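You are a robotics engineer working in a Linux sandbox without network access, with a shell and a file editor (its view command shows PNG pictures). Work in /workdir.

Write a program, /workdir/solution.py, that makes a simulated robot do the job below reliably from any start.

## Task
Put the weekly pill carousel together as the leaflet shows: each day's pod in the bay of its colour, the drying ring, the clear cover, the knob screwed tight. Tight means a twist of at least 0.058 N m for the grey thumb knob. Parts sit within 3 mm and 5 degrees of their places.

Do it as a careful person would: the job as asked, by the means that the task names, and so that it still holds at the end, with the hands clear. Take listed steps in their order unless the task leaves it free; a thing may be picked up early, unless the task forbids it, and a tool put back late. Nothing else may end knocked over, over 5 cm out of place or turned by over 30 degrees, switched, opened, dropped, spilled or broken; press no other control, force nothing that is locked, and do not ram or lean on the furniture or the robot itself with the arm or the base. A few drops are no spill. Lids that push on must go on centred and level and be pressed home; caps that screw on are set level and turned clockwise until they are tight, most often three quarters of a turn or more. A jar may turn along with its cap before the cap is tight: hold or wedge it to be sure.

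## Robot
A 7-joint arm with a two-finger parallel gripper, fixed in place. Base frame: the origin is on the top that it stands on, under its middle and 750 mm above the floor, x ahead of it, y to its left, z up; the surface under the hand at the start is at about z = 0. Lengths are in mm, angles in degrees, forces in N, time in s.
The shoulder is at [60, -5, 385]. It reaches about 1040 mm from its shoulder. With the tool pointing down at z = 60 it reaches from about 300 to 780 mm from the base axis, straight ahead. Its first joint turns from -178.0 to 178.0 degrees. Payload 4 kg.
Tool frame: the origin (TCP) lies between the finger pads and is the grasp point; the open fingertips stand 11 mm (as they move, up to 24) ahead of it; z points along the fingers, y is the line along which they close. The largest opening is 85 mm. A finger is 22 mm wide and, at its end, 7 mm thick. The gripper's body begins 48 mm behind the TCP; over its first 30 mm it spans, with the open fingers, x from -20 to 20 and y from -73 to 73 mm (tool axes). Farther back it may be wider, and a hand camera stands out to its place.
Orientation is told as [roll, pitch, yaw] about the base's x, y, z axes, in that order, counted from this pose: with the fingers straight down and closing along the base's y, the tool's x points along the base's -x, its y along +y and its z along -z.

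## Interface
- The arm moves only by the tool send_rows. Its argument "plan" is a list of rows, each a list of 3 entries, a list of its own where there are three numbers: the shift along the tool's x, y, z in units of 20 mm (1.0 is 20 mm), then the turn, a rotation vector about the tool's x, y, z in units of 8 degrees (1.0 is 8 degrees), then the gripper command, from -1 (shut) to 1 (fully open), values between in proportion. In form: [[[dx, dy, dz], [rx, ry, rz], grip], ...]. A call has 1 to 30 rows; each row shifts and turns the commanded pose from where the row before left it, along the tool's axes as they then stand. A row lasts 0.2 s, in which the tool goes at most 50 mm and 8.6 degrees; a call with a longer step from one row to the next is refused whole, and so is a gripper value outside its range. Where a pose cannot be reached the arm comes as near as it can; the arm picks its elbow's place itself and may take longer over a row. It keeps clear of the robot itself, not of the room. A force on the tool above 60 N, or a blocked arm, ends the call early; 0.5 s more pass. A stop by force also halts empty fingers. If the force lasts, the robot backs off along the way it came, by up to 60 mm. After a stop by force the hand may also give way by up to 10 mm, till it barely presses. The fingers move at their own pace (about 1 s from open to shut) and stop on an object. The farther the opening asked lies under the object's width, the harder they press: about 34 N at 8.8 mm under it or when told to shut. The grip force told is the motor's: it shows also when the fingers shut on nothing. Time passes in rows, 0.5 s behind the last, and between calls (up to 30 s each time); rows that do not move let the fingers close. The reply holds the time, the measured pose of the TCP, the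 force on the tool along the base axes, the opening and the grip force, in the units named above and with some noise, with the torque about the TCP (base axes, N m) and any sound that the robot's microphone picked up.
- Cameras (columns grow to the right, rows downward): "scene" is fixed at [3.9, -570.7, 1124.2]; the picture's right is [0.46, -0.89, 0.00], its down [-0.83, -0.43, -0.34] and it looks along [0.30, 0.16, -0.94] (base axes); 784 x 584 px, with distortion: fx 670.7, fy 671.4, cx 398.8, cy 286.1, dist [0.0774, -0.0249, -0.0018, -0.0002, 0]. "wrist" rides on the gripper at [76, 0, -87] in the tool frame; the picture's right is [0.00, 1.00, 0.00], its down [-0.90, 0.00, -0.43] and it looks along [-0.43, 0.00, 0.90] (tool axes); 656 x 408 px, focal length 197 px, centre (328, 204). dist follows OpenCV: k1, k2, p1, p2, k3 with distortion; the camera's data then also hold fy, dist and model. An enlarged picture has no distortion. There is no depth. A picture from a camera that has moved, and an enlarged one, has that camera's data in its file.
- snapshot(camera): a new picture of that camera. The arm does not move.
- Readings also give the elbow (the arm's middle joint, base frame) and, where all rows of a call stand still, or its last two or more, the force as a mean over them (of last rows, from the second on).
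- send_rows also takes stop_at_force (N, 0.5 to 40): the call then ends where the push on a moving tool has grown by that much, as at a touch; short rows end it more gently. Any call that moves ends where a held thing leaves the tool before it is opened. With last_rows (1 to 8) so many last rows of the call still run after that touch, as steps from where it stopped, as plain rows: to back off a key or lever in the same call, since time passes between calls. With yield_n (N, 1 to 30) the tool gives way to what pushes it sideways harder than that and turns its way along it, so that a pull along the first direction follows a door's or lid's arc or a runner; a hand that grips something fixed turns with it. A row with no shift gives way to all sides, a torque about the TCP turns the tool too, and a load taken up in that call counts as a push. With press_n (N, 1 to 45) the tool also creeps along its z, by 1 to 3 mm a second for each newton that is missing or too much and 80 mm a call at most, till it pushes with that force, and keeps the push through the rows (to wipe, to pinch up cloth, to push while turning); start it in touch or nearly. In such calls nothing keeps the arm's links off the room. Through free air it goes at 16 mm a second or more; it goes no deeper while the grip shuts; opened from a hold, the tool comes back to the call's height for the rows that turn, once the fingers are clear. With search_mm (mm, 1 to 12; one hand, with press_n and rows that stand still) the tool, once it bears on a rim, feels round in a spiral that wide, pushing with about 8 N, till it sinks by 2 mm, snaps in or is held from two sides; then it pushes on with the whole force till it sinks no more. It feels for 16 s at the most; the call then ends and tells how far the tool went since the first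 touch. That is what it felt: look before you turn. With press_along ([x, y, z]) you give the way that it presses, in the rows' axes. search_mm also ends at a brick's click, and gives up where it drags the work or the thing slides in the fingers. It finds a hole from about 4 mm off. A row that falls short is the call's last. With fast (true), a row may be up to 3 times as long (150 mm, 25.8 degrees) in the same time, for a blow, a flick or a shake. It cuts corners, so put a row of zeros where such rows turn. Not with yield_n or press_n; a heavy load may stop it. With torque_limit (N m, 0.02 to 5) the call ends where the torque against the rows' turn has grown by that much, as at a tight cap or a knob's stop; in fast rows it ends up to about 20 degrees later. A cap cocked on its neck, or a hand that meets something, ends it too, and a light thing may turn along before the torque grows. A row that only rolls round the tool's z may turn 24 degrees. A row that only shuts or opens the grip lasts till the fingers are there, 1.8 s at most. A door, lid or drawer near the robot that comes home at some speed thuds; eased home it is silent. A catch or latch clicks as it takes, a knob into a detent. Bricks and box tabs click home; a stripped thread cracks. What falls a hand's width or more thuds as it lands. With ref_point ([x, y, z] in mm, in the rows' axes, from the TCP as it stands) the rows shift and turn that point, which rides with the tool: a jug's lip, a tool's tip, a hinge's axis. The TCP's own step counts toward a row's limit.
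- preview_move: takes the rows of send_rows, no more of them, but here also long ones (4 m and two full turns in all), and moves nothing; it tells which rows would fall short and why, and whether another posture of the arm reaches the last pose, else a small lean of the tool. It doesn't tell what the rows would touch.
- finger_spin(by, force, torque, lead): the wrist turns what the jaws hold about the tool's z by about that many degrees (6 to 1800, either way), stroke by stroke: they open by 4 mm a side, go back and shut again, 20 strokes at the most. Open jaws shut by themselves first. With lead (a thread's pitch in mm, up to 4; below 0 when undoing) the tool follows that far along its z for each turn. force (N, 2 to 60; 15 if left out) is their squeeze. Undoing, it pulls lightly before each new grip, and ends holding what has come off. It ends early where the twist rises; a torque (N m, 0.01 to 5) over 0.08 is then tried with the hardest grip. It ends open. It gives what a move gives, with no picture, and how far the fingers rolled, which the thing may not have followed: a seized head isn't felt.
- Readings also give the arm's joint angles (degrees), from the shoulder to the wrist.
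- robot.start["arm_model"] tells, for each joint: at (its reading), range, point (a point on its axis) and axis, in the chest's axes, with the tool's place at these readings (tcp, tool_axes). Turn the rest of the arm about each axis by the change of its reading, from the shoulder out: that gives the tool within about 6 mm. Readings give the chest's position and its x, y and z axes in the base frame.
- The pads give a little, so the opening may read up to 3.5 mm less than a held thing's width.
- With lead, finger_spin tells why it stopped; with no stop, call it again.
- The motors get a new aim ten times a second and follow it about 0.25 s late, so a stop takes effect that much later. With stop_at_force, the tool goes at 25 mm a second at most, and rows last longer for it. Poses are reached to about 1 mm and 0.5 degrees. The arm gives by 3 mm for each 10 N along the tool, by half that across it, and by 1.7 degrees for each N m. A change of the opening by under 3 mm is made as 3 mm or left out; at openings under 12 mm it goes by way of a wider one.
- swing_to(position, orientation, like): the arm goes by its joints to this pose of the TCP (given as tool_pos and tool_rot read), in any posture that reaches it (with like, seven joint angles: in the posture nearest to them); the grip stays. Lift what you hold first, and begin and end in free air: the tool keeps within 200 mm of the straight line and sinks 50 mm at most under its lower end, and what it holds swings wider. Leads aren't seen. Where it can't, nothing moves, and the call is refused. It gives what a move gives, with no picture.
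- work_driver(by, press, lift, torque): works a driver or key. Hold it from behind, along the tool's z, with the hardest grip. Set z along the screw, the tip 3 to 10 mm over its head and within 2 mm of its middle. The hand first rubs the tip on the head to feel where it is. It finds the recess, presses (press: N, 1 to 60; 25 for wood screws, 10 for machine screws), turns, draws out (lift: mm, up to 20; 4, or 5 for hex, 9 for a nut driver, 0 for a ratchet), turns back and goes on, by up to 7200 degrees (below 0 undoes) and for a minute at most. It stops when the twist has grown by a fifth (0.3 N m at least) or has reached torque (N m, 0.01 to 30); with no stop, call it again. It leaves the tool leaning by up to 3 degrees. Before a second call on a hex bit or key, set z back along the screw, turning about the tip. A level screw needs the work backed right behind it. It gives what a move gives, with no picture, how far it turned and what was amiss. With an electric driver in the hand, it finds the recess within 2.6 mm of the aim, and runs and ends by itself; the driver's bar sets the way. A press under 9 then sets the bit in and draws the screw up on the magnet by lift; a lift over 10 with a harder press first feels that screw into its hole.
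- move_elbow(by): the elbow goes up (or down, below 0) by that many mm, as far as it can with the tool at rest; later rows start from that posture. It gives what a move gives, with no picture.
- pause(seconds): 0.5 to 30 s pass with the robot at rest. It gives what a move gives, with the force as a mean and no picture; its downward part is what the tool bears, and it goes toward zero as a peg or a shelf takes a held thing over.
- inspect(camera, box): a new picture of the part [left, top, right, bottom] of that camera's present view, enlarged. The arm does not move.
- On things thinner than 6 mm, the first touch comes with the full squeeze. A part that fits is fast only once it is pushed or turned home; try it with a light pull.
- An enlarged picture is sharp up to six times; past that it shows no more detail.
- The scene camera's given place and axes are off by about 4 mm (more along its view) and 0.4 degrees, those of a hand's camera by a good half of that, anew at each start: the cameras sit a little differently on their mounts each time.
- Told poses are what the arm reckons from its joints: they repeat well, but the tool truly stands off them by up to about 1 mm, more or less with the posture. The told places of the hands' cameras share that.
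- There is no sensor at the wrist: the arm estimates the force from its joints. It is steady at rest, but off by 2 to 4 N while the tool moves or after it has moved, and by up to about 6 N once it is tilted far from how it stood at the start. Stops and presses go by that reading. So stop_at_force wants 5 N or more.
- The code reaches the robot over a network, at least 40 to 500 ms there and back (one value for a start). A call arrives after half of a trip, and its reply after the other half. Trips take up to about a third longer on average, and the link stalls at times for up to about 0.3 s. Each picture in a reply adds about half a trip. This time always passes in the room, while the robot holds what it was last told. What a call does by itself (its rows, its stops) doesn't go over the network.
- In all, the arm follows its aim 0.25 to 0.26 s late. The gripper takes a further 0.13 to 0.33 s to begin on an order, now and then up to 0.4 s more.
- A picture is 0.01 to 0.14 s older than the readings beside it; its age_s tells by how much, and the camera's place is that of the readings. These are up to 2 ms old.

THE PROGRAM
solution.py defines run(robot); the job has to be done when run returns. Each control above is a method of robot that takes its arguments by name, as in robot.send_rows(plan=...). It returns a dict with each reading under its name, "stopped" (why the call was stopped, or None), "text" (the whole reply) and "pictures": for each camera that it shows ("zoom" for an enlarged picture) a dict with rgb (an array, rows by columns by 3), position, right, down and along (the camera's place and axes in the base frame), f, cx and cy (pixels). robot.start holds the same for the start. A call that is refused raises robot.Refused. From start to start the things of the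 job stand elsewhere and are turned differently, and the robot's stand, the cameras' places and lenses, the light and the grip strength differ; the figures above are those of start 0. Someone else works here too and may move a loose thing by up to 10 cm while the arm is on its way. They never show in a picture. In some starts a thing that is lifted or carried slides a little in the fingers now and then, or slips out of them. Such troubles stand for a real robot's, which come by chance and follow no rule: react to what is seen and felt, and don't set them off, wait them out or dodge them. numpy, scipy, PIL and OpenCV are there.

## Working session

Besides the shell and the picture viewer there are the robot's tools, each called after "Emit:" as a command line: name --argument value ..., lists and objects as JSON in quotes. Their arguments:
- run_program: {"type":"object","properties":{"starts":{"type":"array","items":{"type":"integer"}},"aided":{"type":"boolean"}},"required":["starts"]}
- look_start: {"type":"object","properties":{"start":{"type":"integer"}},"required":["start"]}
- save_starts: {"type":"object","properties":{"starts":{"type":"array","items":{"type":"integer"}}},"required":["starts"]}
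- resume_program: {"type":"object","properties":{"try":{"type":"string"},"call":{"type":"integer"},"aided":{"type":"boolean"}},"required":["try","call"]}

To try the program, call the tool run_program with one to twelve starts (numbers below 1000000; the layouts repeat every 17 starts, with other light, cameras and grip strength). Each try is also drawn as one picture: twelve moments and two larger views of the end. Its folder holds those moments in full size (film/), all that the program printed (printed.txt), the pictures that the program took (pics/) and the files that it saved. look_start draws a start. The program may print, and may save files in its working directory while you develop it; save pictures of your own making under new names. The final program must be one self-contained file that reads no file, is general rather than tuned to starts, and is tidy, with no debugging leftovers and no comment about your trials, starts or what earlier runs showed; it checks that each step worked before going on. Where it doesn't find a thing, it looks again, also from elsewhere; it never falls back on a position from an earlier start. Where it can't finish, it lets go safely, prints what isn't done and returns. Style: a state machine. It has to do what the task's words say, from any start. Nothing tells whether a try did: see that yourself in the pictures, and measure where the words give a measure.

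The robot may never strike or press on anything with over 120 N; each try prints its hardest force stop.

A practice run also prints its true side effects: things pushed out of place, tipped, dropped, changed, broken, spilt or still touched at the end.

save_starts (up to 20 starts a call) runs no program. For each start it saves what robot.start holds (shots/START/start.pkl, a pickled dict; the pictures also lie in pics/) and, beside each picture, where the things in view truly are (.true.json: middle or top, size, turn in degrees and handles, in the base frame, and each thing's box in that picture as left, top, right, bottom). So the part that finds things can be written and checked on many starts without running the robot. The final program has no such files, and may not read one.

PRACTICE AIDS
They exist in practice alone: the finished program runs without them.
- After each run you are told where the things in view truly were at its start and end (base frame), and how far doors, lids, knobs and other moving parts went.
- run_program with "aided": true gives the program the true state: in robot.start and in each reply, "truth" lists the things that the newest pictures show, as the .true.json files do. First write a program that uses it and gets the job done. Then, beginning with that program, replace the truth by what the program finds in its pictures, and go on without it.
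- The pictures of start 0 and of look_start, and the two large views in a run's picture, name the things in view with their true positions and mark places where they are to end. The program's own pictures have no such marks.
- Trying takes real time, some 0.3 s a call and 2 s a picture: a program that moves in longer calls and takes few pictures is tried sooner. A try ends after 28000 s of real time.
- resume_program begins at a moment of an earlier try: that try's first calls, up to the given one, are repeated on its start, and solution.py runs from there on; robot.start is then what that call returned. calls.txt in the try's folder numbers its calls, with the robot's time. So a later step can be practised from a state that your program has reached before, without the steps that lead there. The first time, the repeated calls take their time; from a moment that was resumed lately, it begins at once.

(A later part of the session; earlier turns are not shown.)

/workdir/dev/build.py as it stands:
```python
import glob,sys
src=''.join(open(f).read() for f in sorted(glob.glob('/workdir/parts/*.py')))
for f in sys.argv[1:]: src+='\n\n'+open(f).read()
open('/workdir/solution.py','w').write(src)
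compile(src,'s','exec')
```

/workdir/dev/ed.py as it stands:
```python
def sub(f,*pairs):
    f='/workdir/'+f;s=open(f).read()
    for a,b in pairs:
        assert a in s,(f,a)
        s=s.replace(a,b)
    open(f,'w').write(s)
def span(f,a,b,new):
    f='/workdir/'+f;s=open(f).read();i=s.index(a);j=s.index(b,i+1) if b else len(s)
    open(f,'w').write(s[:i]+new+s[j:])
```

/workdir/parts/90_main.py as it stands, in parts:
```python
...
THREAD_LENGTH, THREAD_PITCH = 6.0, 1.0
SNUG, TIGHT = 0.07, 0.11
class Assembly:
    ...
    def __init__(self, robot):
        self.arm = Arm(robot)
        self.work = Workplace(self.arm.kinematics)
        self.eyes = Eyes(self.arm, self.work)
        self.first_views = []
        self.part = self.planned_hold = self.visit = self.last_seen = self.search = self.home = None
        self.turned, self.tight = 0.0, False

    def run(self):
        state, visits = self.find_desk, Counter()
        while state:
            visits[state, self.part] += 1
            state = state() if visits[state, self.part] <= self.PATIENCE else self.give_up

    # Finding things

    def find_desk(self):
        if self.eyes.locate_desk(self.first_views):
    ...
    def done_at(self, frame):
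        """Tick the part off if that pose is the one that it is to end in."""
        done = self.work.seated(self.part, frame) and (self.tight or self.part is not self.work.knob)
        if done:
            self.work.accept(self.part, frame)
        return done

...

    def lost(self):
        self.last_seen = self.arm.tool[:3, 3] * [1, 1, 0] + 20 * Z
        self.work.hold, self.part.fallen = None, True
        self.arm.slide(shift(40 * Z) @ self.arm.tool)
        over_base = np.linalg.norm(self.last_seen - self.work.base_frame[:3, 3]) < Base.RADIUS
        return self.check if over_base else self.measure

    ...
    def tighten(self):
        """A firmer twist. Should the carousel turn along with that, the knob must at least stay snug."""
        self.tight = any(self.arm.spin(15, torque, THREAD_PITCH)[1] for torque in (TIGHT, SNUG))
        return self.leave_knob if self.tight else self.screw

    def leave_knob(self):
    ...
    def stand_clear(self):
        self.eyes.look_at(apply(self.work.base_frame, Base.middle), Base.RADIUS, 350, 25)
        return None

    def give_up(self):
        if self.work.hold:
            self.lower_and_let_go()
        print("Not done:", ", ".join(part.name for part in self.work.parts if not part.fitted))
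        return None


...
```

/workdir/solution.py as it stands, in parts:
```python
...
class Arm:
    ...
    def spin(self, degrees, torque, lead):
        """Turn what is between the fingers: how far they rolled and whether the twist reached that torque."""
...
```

```bash
cd /workdir/dev; python3 - <<'E'
from ed import *
sub('parts/90_main.py',
("self.turned, self.tight = 0.0, False","self.turned = self.twist = 0.0"),
("(self.tight or self.part is not self.work.knob)","(self.twist >= SNUG or self.part is not self.work.knob)"),
("""        self.tight = any(self.arm.spin(15, torque, THREAD_PITCH)[1] for torque in (TIGHT, SNUG))
        return self.leave_knob if self.tight else self.screw
""","""        self.twist = next((torque for torque in (TIGHT, SNUG) if self.arm.spin(15, torque, THREAD_PITCH)[1]), 0.0)
        return self.leave_knob if self.twist else self.screw
"""),
("""    def lost(self):
""","""    def lost(self):
        print(f"Lost hold of {self.part.name}; looking for it.")
"""),
("""Base.RADIUS, 350, 25)
""","""Base.RADIUS, 350, 25)
        print(f"The carousel is together; the knob is tightened to {self.twist} N m.")
"""),
("""            state = state() if visits[state, self.part] <= self.PATIENCE else self.give_up
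""","""            try:
                state = state() if visits[state, self.part] <= self.PATIENCE else self.give_up
            except (self.arm.robot.Refused, np.linalg.LinAlgError):
                state = self.give_up()
"""))
E
cd ..; python3 dev/build.py; python3 dev/lint.py; grep -n "tight\b\|open(\|pickle\|truth" solution.py; python3 -c "import ast;ast.parse(open('solution.py').read())"; md5sum solution.py
```

```text
unused globals set()
unused attrs {'SWIVELS'}
long [] lines 2012
cc6f3e2824d268959282e03a11b5c1f9  solution.py
```

Emit:
run_program --starts '[4012,4015,4018,4021,4022,4026,4023,4013,4017,4019,4025,4027]'

```text
start 4012: the program ran to its end; ended at 940 s after 548 calls; force stops 0; side effects: none; picture: runs/027_start4012/film.png
truly, at the start (base frame, mm): pill carousel base middle [394.0, -383.0, 40.0], turned -90.0 degrees; monday pod middle [251.0, -367.0, 17.0], turned 64.0 degrees; tuesday pod middle [252.0, -190.0, 26.0], turned 177.0 degrees; wednesday pod middle [204.0, -718.0, 26.0], turned 35.0 degrees; thursday pod middle [348.0, -185.0, 26.0], turned 18.0 degrees; friday pod middle [518.0, -204.0, 17.0], turned 27.0 degrees; saturday pod middle [131.0, -244.0, 17.0], turned 118.0 degrees; sunday pod middle [426.0, -55.0, 26.0], turned 161.0 degrees; drying ring middle [181.0, -397.0, 12.0], turned -102.0 degrees; clear cover middle [376.0, -753.0, 31.0], turned 114.0 degrees; grey thumb knob middle [200.0, -801.0, 15.0], turned -29.0 degrees; binder clip middle [250.0, -828.0, 398.0], turned -10.0 degrees; binder clip jaw middle [249.0, -835.0, 406.0], turned to -0.0 degrees (shut 0.0, open 40.0)
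truly, at the end (base frame, mm): pill carousel base middle [394.0, -383.0, 40.0], turned -90.0 degrees; monday pod middle [345.0, -384.0, 31.0], turned 180.0 degrees; tuesday pod middle [363.0, -345.0, 31.0], turned 128.0 degrees; wednesday pod middle [406.0, -335.0, 31.0], turned 76.0 degrees; thursday pod middle [440.0, -362.0, 31.0], turned 26.0 degrees; friday pod middle [439.0, -405.0, 31.0], turned -26.0 degrees; saturday pod middle [405.0, -433.0, 31.0], turned -78.0 degrees; sunday pod middle [363.0, -423.0, 31.0], turned -128.0 degrees; drying ring middle [394.0, -384.0, 37.0], turned -89.0 degrees; clear cover middle [394.0, -383.0, 48.0], turned 149.0 degrees; grey thumb knob middle [394.0, -383.0, 80.0], turned -10.0 degrees; desk organiser middle [663.0, -230.0, 55.0], turned -90.0 degrees; upper organiser drawer middle [660.0, -148.0, 67.0], slid to 0.0 (shut 0.0, open 130.0); lower organiser drawer middle [659.0, -148.0, 17.0], slid to 1.5 (shut 0.0, open 130.0); pod board middle [335.0, -120.0, 5.0], turned -90.0 degrees; carousel leaflet middle [615.0, -608.0, 134.0], turned -92.0 degrees
truly, parts that move: binder clip jaw turns from 0 (shut) to 40 (open) degrees: -0 at the start, -0 to -0 on the way, -0 at the end; upper organiser drawer slides from 0 (shut) to 130 (open) mm: 0 at the start, 0 to 0 on the way, 0 at the end; lower organiser drawer slides from 0 (shut) to 130 (open) mm: 1.5 at the start, 1.5 to 1.5 on the way, 1.5 at the end
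The carousel is together; the knob is tightened to 0.11 N m.

start 4015: the program ran to its end; ended at 914 s after 509 calls; force stops 0; side effects: none; picture: runs/027_start4015/film.png
truly, at the start (base frame, mm): pill carousel base middle [663.0, -142.0, 40.0], turned -58.0 degrees; monday pod middle [290.0, -96.0, 17.0], turned 4.0 degrees; tuesday pod middle [419.0, -32.0, 26.0], turned -3.0 degrees; wednesday pod middle [822.0, -562.0, 26.0], turned 0.0 degrees; thursday pod middle [625.0, 105.0, 17.0], turned -1.0 degrees; friday pod middle [551.0, 169.0, 17.0], turned 158.0 degrees; saturday pod middle [383.0, 80.0, 26.0], turned -135.0 degrees; sunday pod middle [434.0, -228.0, 17.0], turned -81.0 degrees; drying ring middle [483.0, -114.0, 12.0], turned 85.0 degrees; clear cover middle [945.0, -374.0, 31.0], turned 105.0 degrees; grey thumb knob middle [719.0, -272.0, 9.0], turned 138.0 degrees; pod board middle [428.0, 46.0, 5.0], turned -45.0 degrees; upper organiser drawer middle [678.0, 256.0, 67.0], slid to 0.0 (shut 0.0, open 130.0); desk organiser middle [737.0, 201.0, 55.0], turned -45.0 degrees; lower organiser drawer middle [676.0, 255.0, 17.0], slid to 1.5 (shut 0.0, open 130.0); clear tape middle [290.0, 128.0, 9.0]
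truly, at the end (base frame, mm): pill carousel base middle [662.0, -142.0, 40.0], turned -59.0 degrees; monday pod middle [619.0, -169.0, 31.0], turned -150.0 degrees; tuesday pod middle [615.0, -124.0, 31.0], turned 160.0 degrees; wednesday pod middle [647.0, -95.0, 31.0], turned 109.0 degrees; thursday pod middle [689.0, -101.0, 31.0], turned 57.0 degrees; friday pod middle [712.0, -137.0, 31.0], turned 6.0 degrees; saturday pod middle [697.0, -179.0, 31.0], turned -46.0 degrees; sunday pod middle [656.0, -192.0, 31.0], turned -97.0 degrees; drying ring middle [661.0, -143.0, 37.0], turned 123.0 degrees; clear cover middle [662.0, -142.0, 48.0], turned 118.0 degrees; grey thumb knob middle [662.0, -142.0, 80.0], turned 174.0 degrees; pod board middle [428.0, 46.0, 5.0], turned -45.0 degrees; upper organiser drawer middle [678.0, 256.0, 67.0], slid to 0.0 (shut 0.0, open 130.0); desk organiser middle [737.0, 201.0, 55.0], turned -45.0 degrees; lower organiser drawer middle [676.0, 255.0, 17.0], slid to 1.5 (shut 0.0, open 130.0); carousel leaflet middle [969.0, -84.0, 134.0], turned -46.0 degrees
truly, parts that move: upper organiser drawer slides from 0 (shut) to 130 (open) mm: 0 at the start, 0 to 0 on the way, 0 at the end; lower organiser drawer slides from 0 (shut) to 130 (open) mm: 1.5 at the start, 1.5 to 1.5 on the way, 1.5 at the end; binder clip jaw turns from 0 (shut) to 40 (open) degrees: -0 at the start, -0 to -0 on the way, -0 at the end
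Lost hold of Monday's pod; looking for it.
The carousel is together; the knob is tightened to 0.11 N m.

start 4018: the program ran to its end; ended at 963 s after 514 calls; force stops 0; side effects: none; picture: runs/027_start4018/film.png
truly, at the start (base frame, mm): pill carousel base middle [384.0, -406.0, 40.0], turned -98.0 degrees; monday pod middle [413.0, -253.0, 20.0], turned 166.0 degrees; tuesday pod middle [448.0, -38.0, 22.0], turned 173.0 degrees; wednesday pod middle [442.0, -768.0, 26.0], turned 137.0 degrees; thursday pod middle [320.0, -26.0, 26.0], turned 165.0 degrees; friday pod middle [158.0, -330.0, 17.0], turned -39.0 degrees; saturday pod middle [210.0, -199.0, 26.0], turned -5.0 degrees; sunday pod middle [482.0, -142.0, 17.0], turned -104.0 degrees; drying ring middle [234.0, -504.0, 12.0], turned -73.0 degrees; clear cover middle [405.0, -612.0, 31.0], turned -103.0 degrees; grey thumb knob middle [199.0, -746.0, 15.0], turned -171.0 degrees; binder clip middle [250.0, -828.0, 398.0], turned -10.0 degrees; binder clip jaw middle [249.0, -835.0, 406.0], turned to -0.0 degrees (shut 0.0, open 40.0)
truly, at the end (base frame, mm): pill carousel base middle [298.0, -408.0, 40.0], turned -98.0 degrees; monday pod middle [249.0, -401.0, 31.0], turned 171.0 degrees; tuesday pod middle [273.0, -365.0, 31.0], turned 120.0 degrees; wednesday pod middle [316.0, -362.0, 31.0], turned 69.0 degrees; thursday pod middle [346.0, -393.0, 31.0], turned 17.0 degrees; friday pod middle [340.0, -436.0, 31.0], turned -34.0 degrees; saturday pod middle [302.0, -458.0, 31.0], turned -85.0 degrees; sunday pod middle [262.0, -441.0, 31.0], turned -136.0 degrees; drying ring middle [297.0, -408.0, 37.0], turned -63.0 degrees; clear cover middle [299.0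, -408.0, 48.0], turned -112.0 degrees; grey thumb knob middle [298.0, -408.0, 80.0], turned 171.0 degrees; cover board middle [356.0, -664.0, 5.0], turned -89.0 degrees; binder clip middle [250.0, -828.0, 398.0], turned -10.0 degrees; binder clip jaw middle [249.0, -835.0, 406.0], turned to -0.0 degrees (shut 0.0, open 40.0); carousel leaflet middle [631.0, -608.0, 134.0], turned -90.0 degrees; muscle gel tube middle [310.0, -910.0, 446.0], turned 180.0 degrees
truly, parts that move: binder clip jaw turns from 0 (shut) to 40 (open) degrees: -0 at the start, -0 to -0 on the way, -0 at the end; upper organiser drawer slides from 0 (shut) to 130 (open) mm: 0 at the start, 0 to 0 on the way, 0 at the end; lower organiser drawer slides from 0 (shut) to 130 (open) mm: 1.5 at the start, 1.5 to 1.5 on the way, 1.5 at the end
The carousel is together; the knob is tightened to 0.11 N m.

start 4021: the program ran to its end; ended at 812 s after 469 calls; force stops 0; side effects: none; picture: runs/027_start4021/film.png
truly, at the start (base frame, mm): pill carousel base middle [508.0, 364.0, 40.0], turned 10.0 degrees; monday pod middle [396.0, 78.0, 17.0], turned -53.0 degrees; tuesday pod middle [232.0, 222.0, 26.0], turned -69.0 degrees; wednesday pod middle [765.0, 120.0, 23.0], turned -146.0 degrees; thursday pod middle [356.0, 443.0, 23.0], turned -3.0 degrees; friday pod middle [323.0, 317.0, 26.0], turned 101.0 degrees; saturday pod middle [535.0, 171.0, 17.0], turned 15.0 degrees; drying ring middle [982.0, 214.0, 12.0], turned -157.0 degrees; clear cover middle [829.0, 385.0, 31.0], turned -104.0 degrees; grey thumb knob middle [648.0, 166.0, 18.0], turned -71.0 degrees; cover board middle [765.0, 286.0, 5.0], turned -4.0 degrees; pod board middle [226.0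, 341.0, 5.0], turned -8.0 degrees; carousel leaflet middle [711.0, 604.0, 134.0], turned 1.0 degrees; binder clip middle [928.0, 250.0, 398.0], turned 80.0 degrees
truly, at the end (base frame, mm): pill carousel base middle [506.0, 364.0, 40.0], turned 8.0 degrees; monday pod middle [514.0, 314.0, 31.0], turned -82.0 degrees; tuesday pod middle [473.0, 327.0, 31.0], turned -133.0 degrees; wednesday pod middle [457.0, 369.0, 31.0], turned 175.0 degrees; thursday pod middle [478.0, 405.0, 31.0], turned 124.0 degrees; friday pod middle [521.0, 411.0, 31.0], turned 73.0 degrees; saturday pod middle [552.0, 382.0, 31.0], turned 21.0 degrees; sunday pod middle [549.0, 339.0, 31.0], turned -30.0 degrees; drying ring middle [506.0, 364.0, 37.0], turned -109.0 degrees; clear cover middle [506.0, 365.0, 48.0], turned -105.0 degrees; grey thumb knob middle [506.0, 364.0, 80.0], turned -39.0 degrees; pod board middle [226.0, 341.0, 5.0], turned -8.0 degrees; upper organiser drawer middle [248.0, 660.0, 67.0], slid to 0.0 (shut 0.0, open 130.0); desk organiser middle [330.0, 663.0, 55.0], turned 0.0 degrees; lower organiser drawer middle [248.0, 659.0, 17.0], slid to 1.5 (shut 0.0, open 130.0); carousel leaflet middle [711.0, 604.0, 134.0], turned 1.0 degrees
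truly, parts that move: upper organiser drawer slides from 0 (shut) to 130 (open) mm: 0 at the start, 0 to 0 on the way, 0 at the end; lower organiser drawer slides from 0 (shut) to 130 (open) mm: 1.5 at the start, 1.5 to 1.5 on the way, 1.5 at the end; binder clip jaw turns from 0 (shut) to 40 (open) degrees: -0 at the start, -0 to -0 on the way, -0 at the end
Lost hold of the drying ring; looking for it.
The carousel is together; the knob is tightened to 0.11 N m.

start 4022: the program ran to its end; ended at 980 s after 489 calls; force stops 0; side effects: none; picture: runs/027_start4022/film.png
truly, at the start (base frame, mm): pill carousel base middle [531.0, 346.0, 40.0], turned -29.0 degrees; monday pod middle [143.0, 310.0, 26.0], turned 13.0 degrees; tuesday pod middle [172.0, 209.0, 26.0], turned 78.0 degrees; wednesday pod middle [364.0, 290.0, 17.0], turned 129.0 degrees; thursday pod middle [96.0, 507.0, 17.0], turned 45.0 degrees; friday pod middle [305.0, 507.0, 17.0], turned 4.0 degrees; saturday pod middle [325.0, 88.0, 17.0], turned -94.0 degrees; sunday pod middle [202.0, 516.0, 17.0], turned -9.0 degrees; drying ring middle [885.0, 118.0, 12.0], turned 35.0 degrees; clear cover middle [822.0, 406.0, 31.0], turned 17.0 degrees; grey thumb knob middle [721.0, 129.0, 9.0], turned -139.0 degrees
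truly, at the end (base frame, mm): pill carousel base middle [530.0, 346.0, 40.0], turned -31.0 degrees; monday pod middle [504.0, 304.0, 31.0], turned -121.0 degrees; tuesday pod middle [480.0, 341.0, 31.0], turned -174.0 degrees; wednesday pod middle [494.0, 381.0, 31.0], turned 135.0 degrees; thursday pod middle [535.0, 395.0, 31.0], turned 84.0 degrees; friday pod middle [571.0, 373.0, 31.0], turned 34.0 degrees; saturday pod middle [578.0, 330.0, 31.0], turned -18.0 degrees; sunday pod middle [547.0, 300.0, 31.0], turned -69.0 degrees; drying ring middle [530.0, 345.0, 37.0], turned 32.0 degrees; clear cover middle [529.0, 346.0, 48.0], turned 44.0 degrees; grey thumb knob middle [530.0, 346.0, 80.0], turned -111.0 degrees; pod board middle [197.0, 331.0, 5.0], turned 1.0 degrees; desk organiser middle [330.0, 663.0, 55.0], turned 0.0 degrees; upper organiser drawer middle [248.0, 660.0, 67.0], slid to 0.0 (shut 0.0, open 130.0); carousel leaflet middle [680.0, 628.0, 134.0], turned 0.0 degrees; lower organiser drawer middle [248.0, 659.0, 17.0], slid to 1.5 (shut 0.0, open 130.0)
truly, parts that move: upper organiser drawer slides from 0 (shut) to 130 (open) mm: 0 at the start, 0 to 0 on the way, 0 at the end; lower organiser drawer slides from 0 (shut) to 130 (open) mm: 1.5 at the start, 1.5 to 1.5 on the way, 1.5 at the end
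The carousel is together; the knob is tightened to 0.11 N m.

start 4026: the program ran to its end; ended at 912 s after 515 calls; force stops 0; side effects: none; picture: runs/027_start4026/film.png
truly, at the start (base frame, mm): pill carousel base middle [502.0, 385.0, 40.0], turned 8.0 degrees; monday pod middle [345.0, 523.0, 17.0], turned -76.0 degrees; tuesday pod middle [222.0, 251.0, 26.0], turned -76.0 degrees; wednesday pod middle [644.0, 219.0, 28.0], turned 106.0 degrees; thursday pod middle [237.0, 522.0, 17.0], turned 116.0 degrees; friday pod middle [538.0, 207.0, 17.0], turned 54.0 degrees; saturday pod middle [396.0, 121.0, 17.0], turned 144.0 degrees; sunday pod middle [369.0, 354.0, 22.0], turned 177.0 degrees; drying ring middle [819.0, 74.0, 12.0], turned -152.0 degrees; clear cover middle [704.0, 443.0, 31.0], turned 0.0 degrees; grey thumb knob middle [766.0, 196.0, 20.0], turned 119.0 degrees
truly, at the end (base frame, mm): pill carousel base middle [501.0, 385.0, 40.0], turned 8.0 degrees; monday pod middle [507.0, 337.0, 31.0], turned -82.0 degrees; tuesday pod middle [467.0, 349.0, 31.0], turned -134.0 degrees; wednesday pod middle [452.0, 390.0, 31.0], turned 174.0 degrees; thursday pod middle [474.0, 427.0, 31.0], turned 124.0 degrees; friday pod middle [516.0, 432.0, 31.0], turned 73.0 degrees; saturday pod middle [548.0, 403.0, 31.0], turned 21.0 degrees; sunday pod middle [544.0, 359.0, 31.0], turned -31.0 degrees; drying ring middle [502.0, 385.0, 37.0], turned -81.0 degrees; clear cover middle [501.0, 385.0, 48.0], turned -22.0 degrees; grey thumb knob middle [501.0, 385.0, 80.0], turned 161.0 degrees; desk organiser middle [330.0, 663.0, 55.0], turned 0.0 degrees; pod board middle [254.0, 358.0, 5.0], turned -4.0 degrees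; upper organiser drawer middle [248.0, 660.0, 67.0], slid to 0.0 (shut 0.0, open 130.0); carousel leaflet middle [680.0, 628.0, 134.0], turned 0.0 degrees; lower organiser drawer middle [248.0, 659.0, 17.0], slid to 1.5 (shut 0.0, open 130.0)
truly, parts that move: binder clip jaw turns from 0 (shut) to 40 (open) degrees: -0 at the start, -0 to -0 on the way, -0 at the end; upper organiser drawer slides from 0 (shut) to 130 (open) mm: 0 at the start, 0 to 0 on the way, 0 at the end; lower organiser drawer slides from 0 (shut) to 130 (open) mm: 1.5 at the start, 1.5 to 1.5 on the way, 1.5 at the end
The carousel is together; the knob is tightened to 0.11 N m.

start 4023: the program ran to its end; ended at 989 s after 554 calls; force stops 0; side effects: none; picture: runs/027_start4023/film.png
truly, at the start (base frame, mm): pill carousel base middle [337.0, 118.0, 40.0], turned -90.0 degrees; monday pod middle [510.0, 269.0, 17.0], turned -152.0 degrees; tuesday pod middle [377.0, 477.0, 26.0], turned -70.0 degrees; wednesday pod middle [157.0, 69.0, 17.0], turned 29.0 degrees; thursday pod middle [339.0, 253.0, 17.0], turned 16.0 degrees; friday pod middle [205.0, 205.0, 17.0], turned -4.0 degrees; saturday pod middle [190.0, 324.0, 26.0], turned -159.0 degrees; sunday pod middle [299.0, 448.0, 26.0], turned -144.0 degrees; clear cover middle [386.0, -195.0, 31.0], turned -118.0 degrees; grey thumb knob middle [252.0, -352.0, 9.0], turned -28.0 degrees; makeup brush middle [545.0, -318.0, 406.0], turned 0.0 degrees; carousel leaflet middle [618.0, -95.0, 134.0], turned -89.0 degrees; binder clip middle [250.0, -328.0, 398.0], turned -10.0 degrees; muscle gel tube middle [310.0, -410.0, 446.0], turned 180.0 degrees; cover board middle [307.0, -191.0, 5.0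], turned -83.0 degrees; glue stick middle [230.0, -410.0, 439.0], turned -180.0 degrees
truly, at the end (base frame, mm): pill carousel base middle [339.0, 119.0, 40.0], turned -90.0 degrees; monday pod middle [289.0, 119.0, 31.0], turned -180.0 degrees; tuesday pod middle [308.0, 159.0, 31.0], turned 128.0 degrees; wednesday pod middle [349.0, 167.0, 31.0], turned 77.0 degrees; thursday pod middle [383.0, 141.0, 31.0], turned 26.0 degrees; friday pod middle [385.0, 97.0, 31.0], turned -26.0 degrees; saturday pod middle [350.0, 71.0, 31.0], turned -77.0 degrees; sunday pod middle [308.0, 80.0, 31.0], turned -128.0 degrees; drying ring middle [340.0, 118.0, 37.0], turned 68.0 degrees; clear cover middle [340.0, 119.0, 48.0], turned -130.0 degrees; grey thumb knob middle [339.0, 119.0, 80.0], turned -40.0 degrees; carousel leaflet middle [618.0, -95.0, 134.0], turned -89.0 degrees; cover board middle [307.0, -191.0, 5.0], turned -83.0 degrees; pod board middle [306.0, 387.0, 5.0], turned -80.0 degrees
truly, parts that move: upper organiser drawer slides from 0 (shut) to 130 (open) mm: 0 at the start, 0 to 0 on the way, 0 at the end; lower organiser drawer slides from 0 (shut) to 130 (open) mm: 1.5 at the start, 1.5 to 1.5 on the way, 1.5 at the end
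The carousel is together; the knob is tightened to 0.11 N m.

start 4013: the program ran to its end; ended at 804 s after 463 calls; force stops 0; side effects: none; picture: runs/027_start4013/film.png
truly, at the start (base frame, mm): pill carousel base middle [464.0, 352.0, 40.0], turned 0.0 degrees; monday pod middle [105.0, 386.0, 22.0], turned 179.0 degrees; tuesday pod middle [314.0, 261.0, 26.0], turned 119.0 degrees; wednesday pod middle [563.0, 82.0, 17.0], turned 48.0 degrees; thursday pod middle [109.0, 309.0, 23.0], turned -177.0 degrees; friday pod middle [301.0, 516.0, 17.0], turned -128.0 degrees; saturday pod middle [397.0, 124.0, 17.0], turned 147.0 degrees; sunday pod middle [198.0, 529.0, 17.0], turned 5.0 degrees; drying ring middle [506.0, 175.0, 12.0], turned 146.0 degrees; clear cover middle [805.0, 377.0, 31.0], turned -110.0 degrees; grey thumb knob middle [767.0, 161.0, 18.0], turned 169.0 degrees; pod board middle [220.0, 335.0, 5.0], turned 0.0 degrees; cover board middle [801.0, 307.0, 5.0], turned -16.0 degrees
truly, at the end (base frame, mm): pill carousel base middle [464.0, 352.0, 40.0], turned 0.0 degrees; monday pod middle [465.0, 302.0, 31.0], turned -90.0 degrees; tuesday pod middle [425.0, 321.0, 31.0], turned -141.0 degrees; wednesday pod middle [415.0, 363.0, 31.0], turned 168.0 degrees; thursday pod middle [443.0, 398.0, 31.0], turned 116.0 degrees; friday pod middle [485.0, 397.0, 31.0], turned 64.0 degrees; saturday pod middle [514.0, 363.0, 31.0], turned 13.0 degrees; sunday pod middle [503.0, 320.0, 31.0], turned -38.0 degrees; drying ring middle [464.0, 353.0, 37.0], turned 175.0 degrees; clear cover middle [464.0, 352.0, 48.0], turned -120.0 degrees; grey thumb knob middle [464.0, 352.0, 80.0], turned -170.0 degrees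; upper organiser drawer middle [248.0, 660.0, 67.0], slid to 0.0 (shut 0.0, open 130.0); desk organiser middle [330.0, 663.0, 55.0], turned 0.0 degrees; lower organiser drawer middle [248.0, 659.0, 17.0], slid to 1.5 (shut 0.0, open 130.0); pod board middle [220.0, 335.0, 5.0], turned 0.0 degrees; carousel leaflet middle [701.0, 610.0, 134.0], turned 0.0 degrees
truly, parts that move: upper organiser drawer slides from 0 (shut) to 130 (open) mm: 0 at the start, 0 to 0 on the way, 0 at the end; lower organiser drawer slides from 0 (shut) to 130 (open) mm: 1.5 at the start, 1.5 to 1.5 on the way, 1.5 at the end
Lost hold of the cover; looking for it.
The carousel is together; the knob is tightened to 0.11 N m.

start 4017: the program ran to its end; ended at 886 s after 512 calls; force stops 0; side effects: none; picture: runs/027_start4017/film.png
truly, at the start (base frame, mm): pill carousel base middle [499.0, 345.0, 40.0], turned 10.0 degrees; monday pod middle [177.0, 427.0, 26.0], turned 144.0 degrees; tuesday pod middle [128.0, 313.0, 26.0], turned 23.0 degrees; wednesday pod middle [913.0, 206.0, 26.0], turned -53.0 degrees; thursday pod middle [381.0, 481.0, 17.0], turned -89.0 degrees; friday pod middle [401.0, 79.0, 17.0], turned -157.0 degrees; saturday pod middle [351.0, 370.0, 22.0], turned 123.0 degrees; sunday pod middle [398.0, 188.0, 17.0], turned -89.0 degrees; drying ring middle [492.0, 183.0, 12.0], turned -104.0 degrees; clear cover middle [729.0, 399.0, 30.0], turned 93.0 degrees; grey thumb knob middle [568.0, 196.0, 9.0], turned 34.0 degrees; pod board middle [229.0, 324.0, 5.0], turned -2.0 degrees
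truly, at the end (base frame, mm): pill carousel base middle [498.0, 344.0, 40.0], turned 10.0 degrees; monday pod middle [507.0, 296.0, 31.0], turned -80.0 degrees; tuesday pod middle [466.0, 307.0, 31.0], turned -132.0 degrees; wednesday pod middle [449.0, 347.0, 31.0], turned 176.0 degrees; thursday pod middle [470.0, 385.0, 31.0], turned 127.0 degrees; friday pod middle [513.0, 392.0, 31.0], turned 74.0 degrees; saturday pod middle [545.0, 363.0, 31.0], turned 23.0 degrees; sunday pod middle [543.0, 320.0, 31.0], turned -28.0 degrees; drying ring middle [499.0, 344.0, 37.0], turned -80.0 degrees; clear cover middle [499.0, 344.0, 48.0], turned 57.0 degrees; grey thumb knob middle [498.0, 344.0, 80.0], turned 53.0 degrees; pod board middle [229.0, 324.0, 5.0], turned -2.0 degrees; desk organiser middle [330.0, 663.0, 55.0], turned 0.0 degrees; upper organiser drawer middle [248.0, 660.0, 67.0], slid to 0.0 (shut 0.0, open 130.0); lower organiser drawer middle [248.0, 659.0, 17.0], slid to 1.5 (shut 0.0, open 130.0); carousel leaflet middle [709.0, 629.0, 134.0], turned 0.0 degrees
truly, parts that move: upper organiser drawer slides from 0 (shut) to 130 (open) mm: 0 at the start, 0 to 0 on the way, 0 at the end; lower organiser drawer slides from 0 (shut) to 130 (open) mm: 1.5 at the start, 1.5 to 1.5 on the way, 1.5 at the end; binder clip jaw turns from 0 (shut) to 40 (open) degrees: -0 at the start, -0 to -0 on the way, -0 at the end
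The carousel is together; the knob is tightened to 0.11 N m.

start 4019: the program ran to its end; ended at 994 s after 492 calls; force stops 0; side effects: none; picture: runs/027_start4019/film.png
truly, at the start (base frame, mm): pill carousel base middle [634.0, -130.0, 40.0], turned -47.0 degrees; monday pod middle [340.0, -166.0, 17.0], turned -62.0 degrees; tuesday pod middle [568.0, 178.0, 17.0], turned 31.0 degrees; wednesday pod middle [642.0, -300.0, 17.0], turned 135.0 degrees; thursday pod middle [381.0, 11.0, 26.0], turned 60.0 degrees; friday pod middle [463.0, -324.0, 17.0], turned 28.0 degrees; saturday pod middle [413.0, 158.0, 17.0], turned -167.0 degrees; sunday pod middle [545.0, 1.0, 26.0], turned -174.0 degrees; drying ring middle [548.0, -375.0, 12.0], turned 162.0 degrees; clear cover middle [930.0, -397.0, 31.0], turned -161.0 degrees; grey thumb knob middle [594.0, -462.0, 9.0], turned -61.0 degrees
truly, at the end (base frame, mm): pill carousel base middle [634.0, -130.0, 40.0], turned -47.0 degrees; monday pod middle [598.0, -164.0, 31.0], turned -137.0 degrees; tuesday pod middle [585.0, -123.0, 31.0], turned 170.0 degrees; wednesday pod middle [609.0, -87.0, 31.0], turned 121.0 degrees; thursday pod middle [653.0, -84.0, 31.0], turned 68.0 degrees; friday pod middle [682.0, -116.0, 31.0], turned 17.0 degrees; saturday pod middle [676.0, -158.0, 31.0], turned -34.0 degrees; sunday pod middle [639.0, -180.0, 31.0], turned -85.0 degrees; drying ring middle [634.0, -130.0, 37.0], turned -162.0 degrees; clear cover middle [635.0, -131.0, 48.0], turned 131.0 degrees; grey thumb knob middle [634.0, -130.0, 80.0], turned -33.0 degrees; desk organiser middle [737.0, 201.0, 55.0], turned -45.0 degrees; upper organiser drawer middle [678.0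, 256.0, 67.0], slid to 0.0 (shut 0.0, open 130.0); lower organiser drawer middle [676.0, 255.0, 17.0], slid to 1.5 (shut 0.0, open 130.0); carousel leaflet middle [966.0, -91.0, 134.0], turned -46.0 degrees; pod board middle [433.0, 5.0, 5.0], turned -45.0 degrees
truly, parts that move: upper organiser drawer slides from 0 (shut) to 130 (open) mm: 0 at the start, 0 to 0 on the way, 0 at the end; lower organiser drawer slides from 0 (shut) to 130 (open) mm: 1.5 at the start, 1.5 to 1.5 on the way, 1.5 at the end
Lost hold of Thursday's pod; looking for it.
The carousel is together; the knob is tightened to 0.11 N m.

start 4025: the program ran to its end; ended at 1100 s after 540 calls; force stops 0; side effects: none; picture: runs/027_start4025/film.png
truly, at the start (base frame, mm): pill carousel base middle [351.0, -522.0, 40.0], turned -106.0 degrees; monday pod middle [388.0, -278.0, 26.0], turned 146.0 degrees; tuesday pod middle [96.0, -235.0, 17.0], turned 71.0 degrees; wednesday pod middle [137.0, -443.0, 17.0], turned 97.0 degrees; thursday pod middle [287.0, -317.0, 26.0], turned 94.0 degrees; friday pod middle [539.0, -169.0, 17.0], turned -129.0 degrees; saturday pod middle [72.0, -637.0, 17.0], turned -45.0 degrees; sunday pod middle [206.0, -289.0, 26.0], turned 60.0 degrees; drying ring middle [233.0, -751.0, 22.0], turned 158.0 degrees; clear cover middle [345.0, -797.0, 32.0], turned 61.0 degrees; grey thumb knob middle [-6.0, -731.0, 9.0], turned 149.0 degrees; pod board middle [285.0, -270.0, 5.0], turned -90.0 degrees; upper organiser drawer middle [610.0, -298.0, 67.0], slid to 0.0 (shut 0.0, open 130.0); desk organiser middle [613.0, -380.0, 55.0], turned -90.0 degrees; lower organiser drawer middle [609.0, -298.0, 17.0], slid to 1.5 (shut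 0.0, open 130.0); carousel leaflet middle [578.0, -730.0, 134.0], turned -90.0 degrees
truly, at the end (base frame, mm): pill carousel base middle [351.0, -523.0, 40.0], turned -106.0 degrees; monday pod middle [303.0, -509.0, 31.0], turned 164.0 degrees; tuesday pod middle [331.0, -477.0, 31.0], turned 113.0 degrees; wednesday pod middle [375.0, -479.0, 31.0], turned 62.0 degrees; thursday pod middle [399.0, -514.0, 31.0], turned 10.0 degrees; friday pod middle [388.0, -556.0, 31.0], turned -42.0 degrees; saturday pod middle [348.0, -572.0, 31.0], turned -93.0 degrees; sunday pod middle [310.0, -551.0, 31.0], turned -144.0 degrees; drying ring middle [352.0, -523.0, 37.0], turned 170.0 degrees; clear cover middle [351.0, -522.0, 48.0], turned 105.0 degrees; grey thumb knob middle [351.0, -523.0, 80.0], turned -156.0 degrees; upper organiser drawer middle [610.0, -298.0, 67.0], slid to 0.0 (shut 0.0, open 130.0); pod board middle [285.0, -270.0, 5.0], turned -90.0 degrees; desk organiser middle [613.0, -380.0, 55.0], turned -90.0 degrees; lower organiser drawer middle [609.0, -298.0, 17.0], slid to 1.5 (shut 0.0, open 130.0); carousel leaflet middle [578.0, -730.0, 134.0], turned -90.0 degrees
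truly, parts that move: upper organiser drawer slides from 0 (shut) to 130 (open) mm: 0 at the start, 0 to 0 on the way, 0 at the end; lower organiser drawer slides from 0 (shut) to 130 (open) mm: 1.5 at the start, 1.5 to 1.5 on the way, 1.5 at the end; binder clip jaw turns from 0 (shut) to 40 (open) degrees: -0 at the start, -0 to -0 on the way, -0 at the end
Lost hold of Friday's pod; looking for it.
The carousel is together; the knob is tightened to 0.11 N m.

start 4027: the program ran to its end; ended at 941 s after 479 calls; force stops 0; side effects: none; picture: runs/027_start4027/film.png
truly, at the start (base frame, mm): pill carousel base middle [490.0, 391.0, 40.0], turned -19.0 degrees; monday pod middle [41.0, 444.0, 17.0], turned -42.0 degrees; tuesday pod middle [249.0, 391.0, 26.0], turned 179.0 degrees; wednesday pod middle [652.0, 302.0, 22.0], turned -56.0 degrees; thursday pod middle [327.0, 518.0, 17.0], turned -128.0 degrees; friday pod middle [192.0, 201.0, 26.0], turned 78.0 degrees; saturday pod middle [433.0, 147.0, 17.0], turned -16.0 degrees; sunday pod middle [344.0, 98.0, 17.0], turned -131.0 degrees; drying ring middle [602.0, 215.0, 12.0], turned -120.0 degrees; clear cover middle [854.0, 339.0, 31.0], turned 11.0 degrees; grey thumb knob middle [609.0, 51.0, 9.0], turned -134.0 degrees; pod board middle [244.0, 305.0, 5.0], turned 1.0 degrees
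truly, at the end (base frame, mm): pill carousel base middle [490.0, 391.0, 40.0], turned -19.0 degrees; monday pod middle [473.0, 345.0, 31.0], turned -109.0 degrees; tuesday pod middle [442.0, 375.0, 31.0], turned -161.0 degrees; wednesday pod middle [447.0, 418.0, 31.0], turned 148.0 degrees; thursday pod middle [484.0, 442.0, 31.0], turned 96.0 degrees; friday pod middle [525.0, 426.0, 31.0], turned 45.0 degrees; saturday pod middle [539.0, 386.0, 31.0], turned -6.0 degrees; sunday pod middle [516.0, 350.0, 31.0], turned -58.0 degrees; drying ring middle [491.0, 392.0, 37.0], turned -100.0 degrees; clear cover middle [490.0, 392.0, 48.0], turned 29.0 degrees; grey thumb knob middle [490.0, 391.0, 80.0], turned -74.0 degrees; desk organiser middle [330.0, 663.0, 55.0], turned 0.0 degrees; upper organiser drawer middle [248.0, 660.0, 67.0], slid to 0.0 (shut 0.0, open 130.0); pod board middle [244.0, 305.0, 5.0], turned 1.0 degrees; lower organiser drawer middle [248.0, 659.0, 17.0], slid to 1.5 (shut 0.0, open 130.0); carousel leaflet middle [715.0, 622.0, 134.0], turned 0.0 degrees
truly, parts that move: upper organiser drawer slides from 0 (shut) to 130 (open) mm: 0 at the start, 0 to 0 on the way, 0 at the end; lower organiser drawer slides from 0 (shut) to 130 (open) mm: 1.5 at the start, 1.5 to 1.5 on the way, 1.5 at the end; binder clip jaw turns from 0 (shut) to 40 (open) degrees: -0 at the start, -0 to -0 on the way, -0 at the end
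The carousel is together; the knob is tightened to 0.11 N m.
```

View /workdir/runs/027_start4018/film.png

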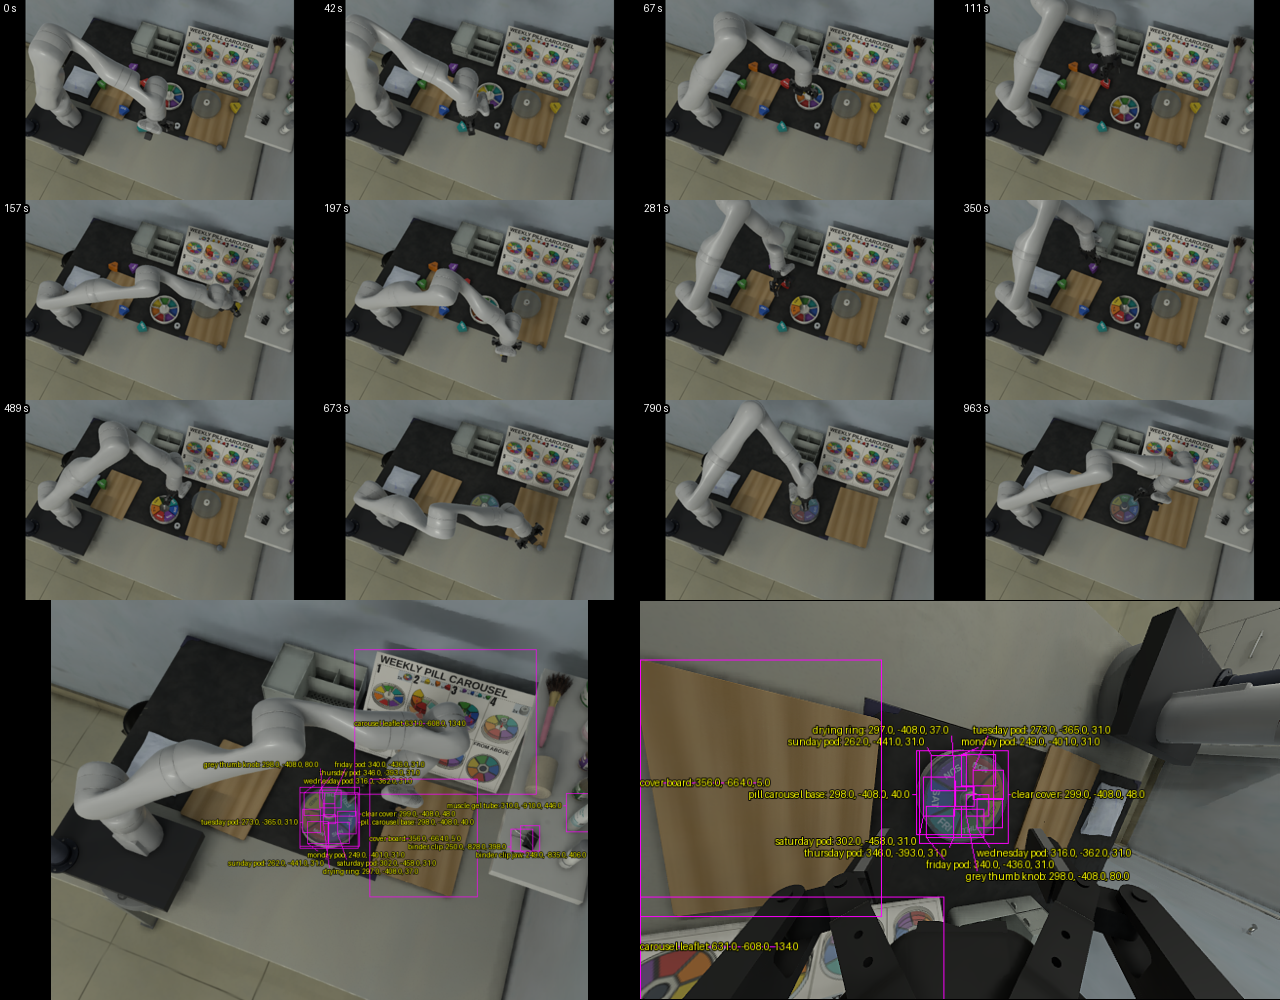

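```bash
cd /workdir; md5sum solution.py runs/027_start4012/solution.py; head -30 runs/027_start4018/calls.txt | tr '\n' ';'; echo; python3 - <<'E'
import numpy as np
D={4012:[(394,-383,-90),(345,-384,180),(363,-345,128),(406,-335,76),(440,-362,26),(439,-405,-26),(405,-433,-78),(363,-423,-128),(394,-384),(394,-383),(394,-383)],
4015:[(662,-142,-59),(619,-169,-150),(615,-124,160),(647,-95,109),(689,-101,57),(712,-137,6),(697,-179,-46),(656,-192,-97),(661,-143),(662,-142),(662,-142)],
4018:[(298,-408,-98),(249,-401,171),(273,-365,120),(316,-362,69),(346,-393,17),(340,-436,-34),(302,-458,-85),(262,-441,-136),(297,-408),(299,-408),(298,-408)],
4021:[(506,364,8),(514,314,-82),(473,327,-133),(457,369,175),(478,405,124),(521,411,73),(552,382,21),(549,339,-30),(506,364),(506,365),(506,364)],
4022:[(530,346,-31),(504,304,-121),(480,341,-174),(494,381,135),(535,395,84),(571,373,34),(578,330,-18),(547,300,-69),(530,345),(529,346),(530,346)],
4026:[(501,385,8),(507,337,-82),(467,349,-134),(452,390,174),(474,427,124),(516,432,73),(548,403,21),(544,359,-31),(502,385),(501,385),(501,385)],
4023:[(339,119,-90),(289,119,-180),(308,159,128),(349,167,77),(383,141,26),(385,97,-26),(350,71,-77),(308,80,-128),(340,118),(340,119),(339,119)],
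4013:[(464,352,0),(465,302,-90),(425,321,-141),(415,363,168),(443,398,116),(485,397,64),(514,363,13),(503,320,-38),(464,353),(464,352),(464,352)],
4017:[(498,344,10),(507,296,-80),(466,307,-132),(449,347,176),(470,385,127),(513,392,74),(545,363,23),(543,320,-28),(499,344),(499,344),(498,344)],
4019:[(634,-130,-47),(598,-164,-137),(585,-123,170),(609,-87,121),(653,-84,68),(682,-116,17),(676,-158,-34),(639,-180,-85),(634,-130),(635,-131),(634,-130)],
4025:[(351,-523,-106),(303,-509,164),(331,-477,113),(375,-479,62),(399,-514,10),(388,-556,-42),(348,-572,-93),(310,-551,-144),(352,-523),(351,-522),(351,-523)],
4027:[(490,391,-19),(473,345,-109),(442,375,-161),(447,418,148),(484,442,96),(525,426,45),(539,386,-6),(516,350,-58),(491,392),(490,392),(490,391)]}
for s,v in D.items():
    b=np.array(v[0][:2]);d=[];a=[]
    for k,p in enumerate(v[1:8]):
        y=v[0][2]-90-k*360/7;d.append(np.linalg.norm(b+50*np.array([np.cos(np.radians(y)),np.sin(np.radians(y))])-p[:2]));a.append(abs((p[2]-y+180)%360-180))
    d+=[np.linalg.norm(b-p) for p in v[8:]]
    print(s,'worst mm',round(max(d),1),'worst deg',round(max(a),1))
E
```

```text
cc6f3e2824d268959282e03a11b5c1f9  solution.py
cc6f3e2824d268959282e03a11b5c1f9  runs/027_start4012/solution.py
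1 0.1 s snapshot;2 7.2 s swing_to;3 7.4 s snapshot;4 14.3 s swing_to;5 14.5 s snapshot;6 14.8 s snapshot;7 21.2 s send_rows;8 21.4 s snapshot;9 34.4 s swing_to;10 34.5 s snapshot;11 41.6 s swing_to;12 41.8 s snapshot;13 42.1 s snapshot;14 53.7 s snapshot;15 54.0 s snapshot;16 67.2 s swing_to;17 67.3 s snapshot;18 67.6 s inspect;19 70.7 s swing_to;20 70.9 s snapshot;21 71.2 s inspect;22 75.2 s swing_to;23 75.4 s snapshot;24 75.7 s inspect;25 79.5 s swing_to;26 79.7 s snapshot;27 80.0 s inspect;28 85.3 s swing_to;29 85.5 s snapshot;30 85.8 s inspect;
4012 worst mm 1.4 worst deg 1.1
4015 worst mm 1.4 worst deg 1.0
4018 worst mm 1.4 worst deg 1.0
4021 worst mm 1.5 worst deg 0.7
4022 worst mm 1.6 worst deg 1.6
4026 worst mm 1.8 worst deg 1.1
4023 worst mm 1.4 worst deg 0.6
4013 worst mm 1.3 worst deg 0.9
4017 worst mm 1.5 worst deg 1.3
4019 worst mm 1.4 worst deg 1.6
4025 worst mm 1.4 worst deg 0.9
4027 worst mm 1.5 worst deg 0.7
```

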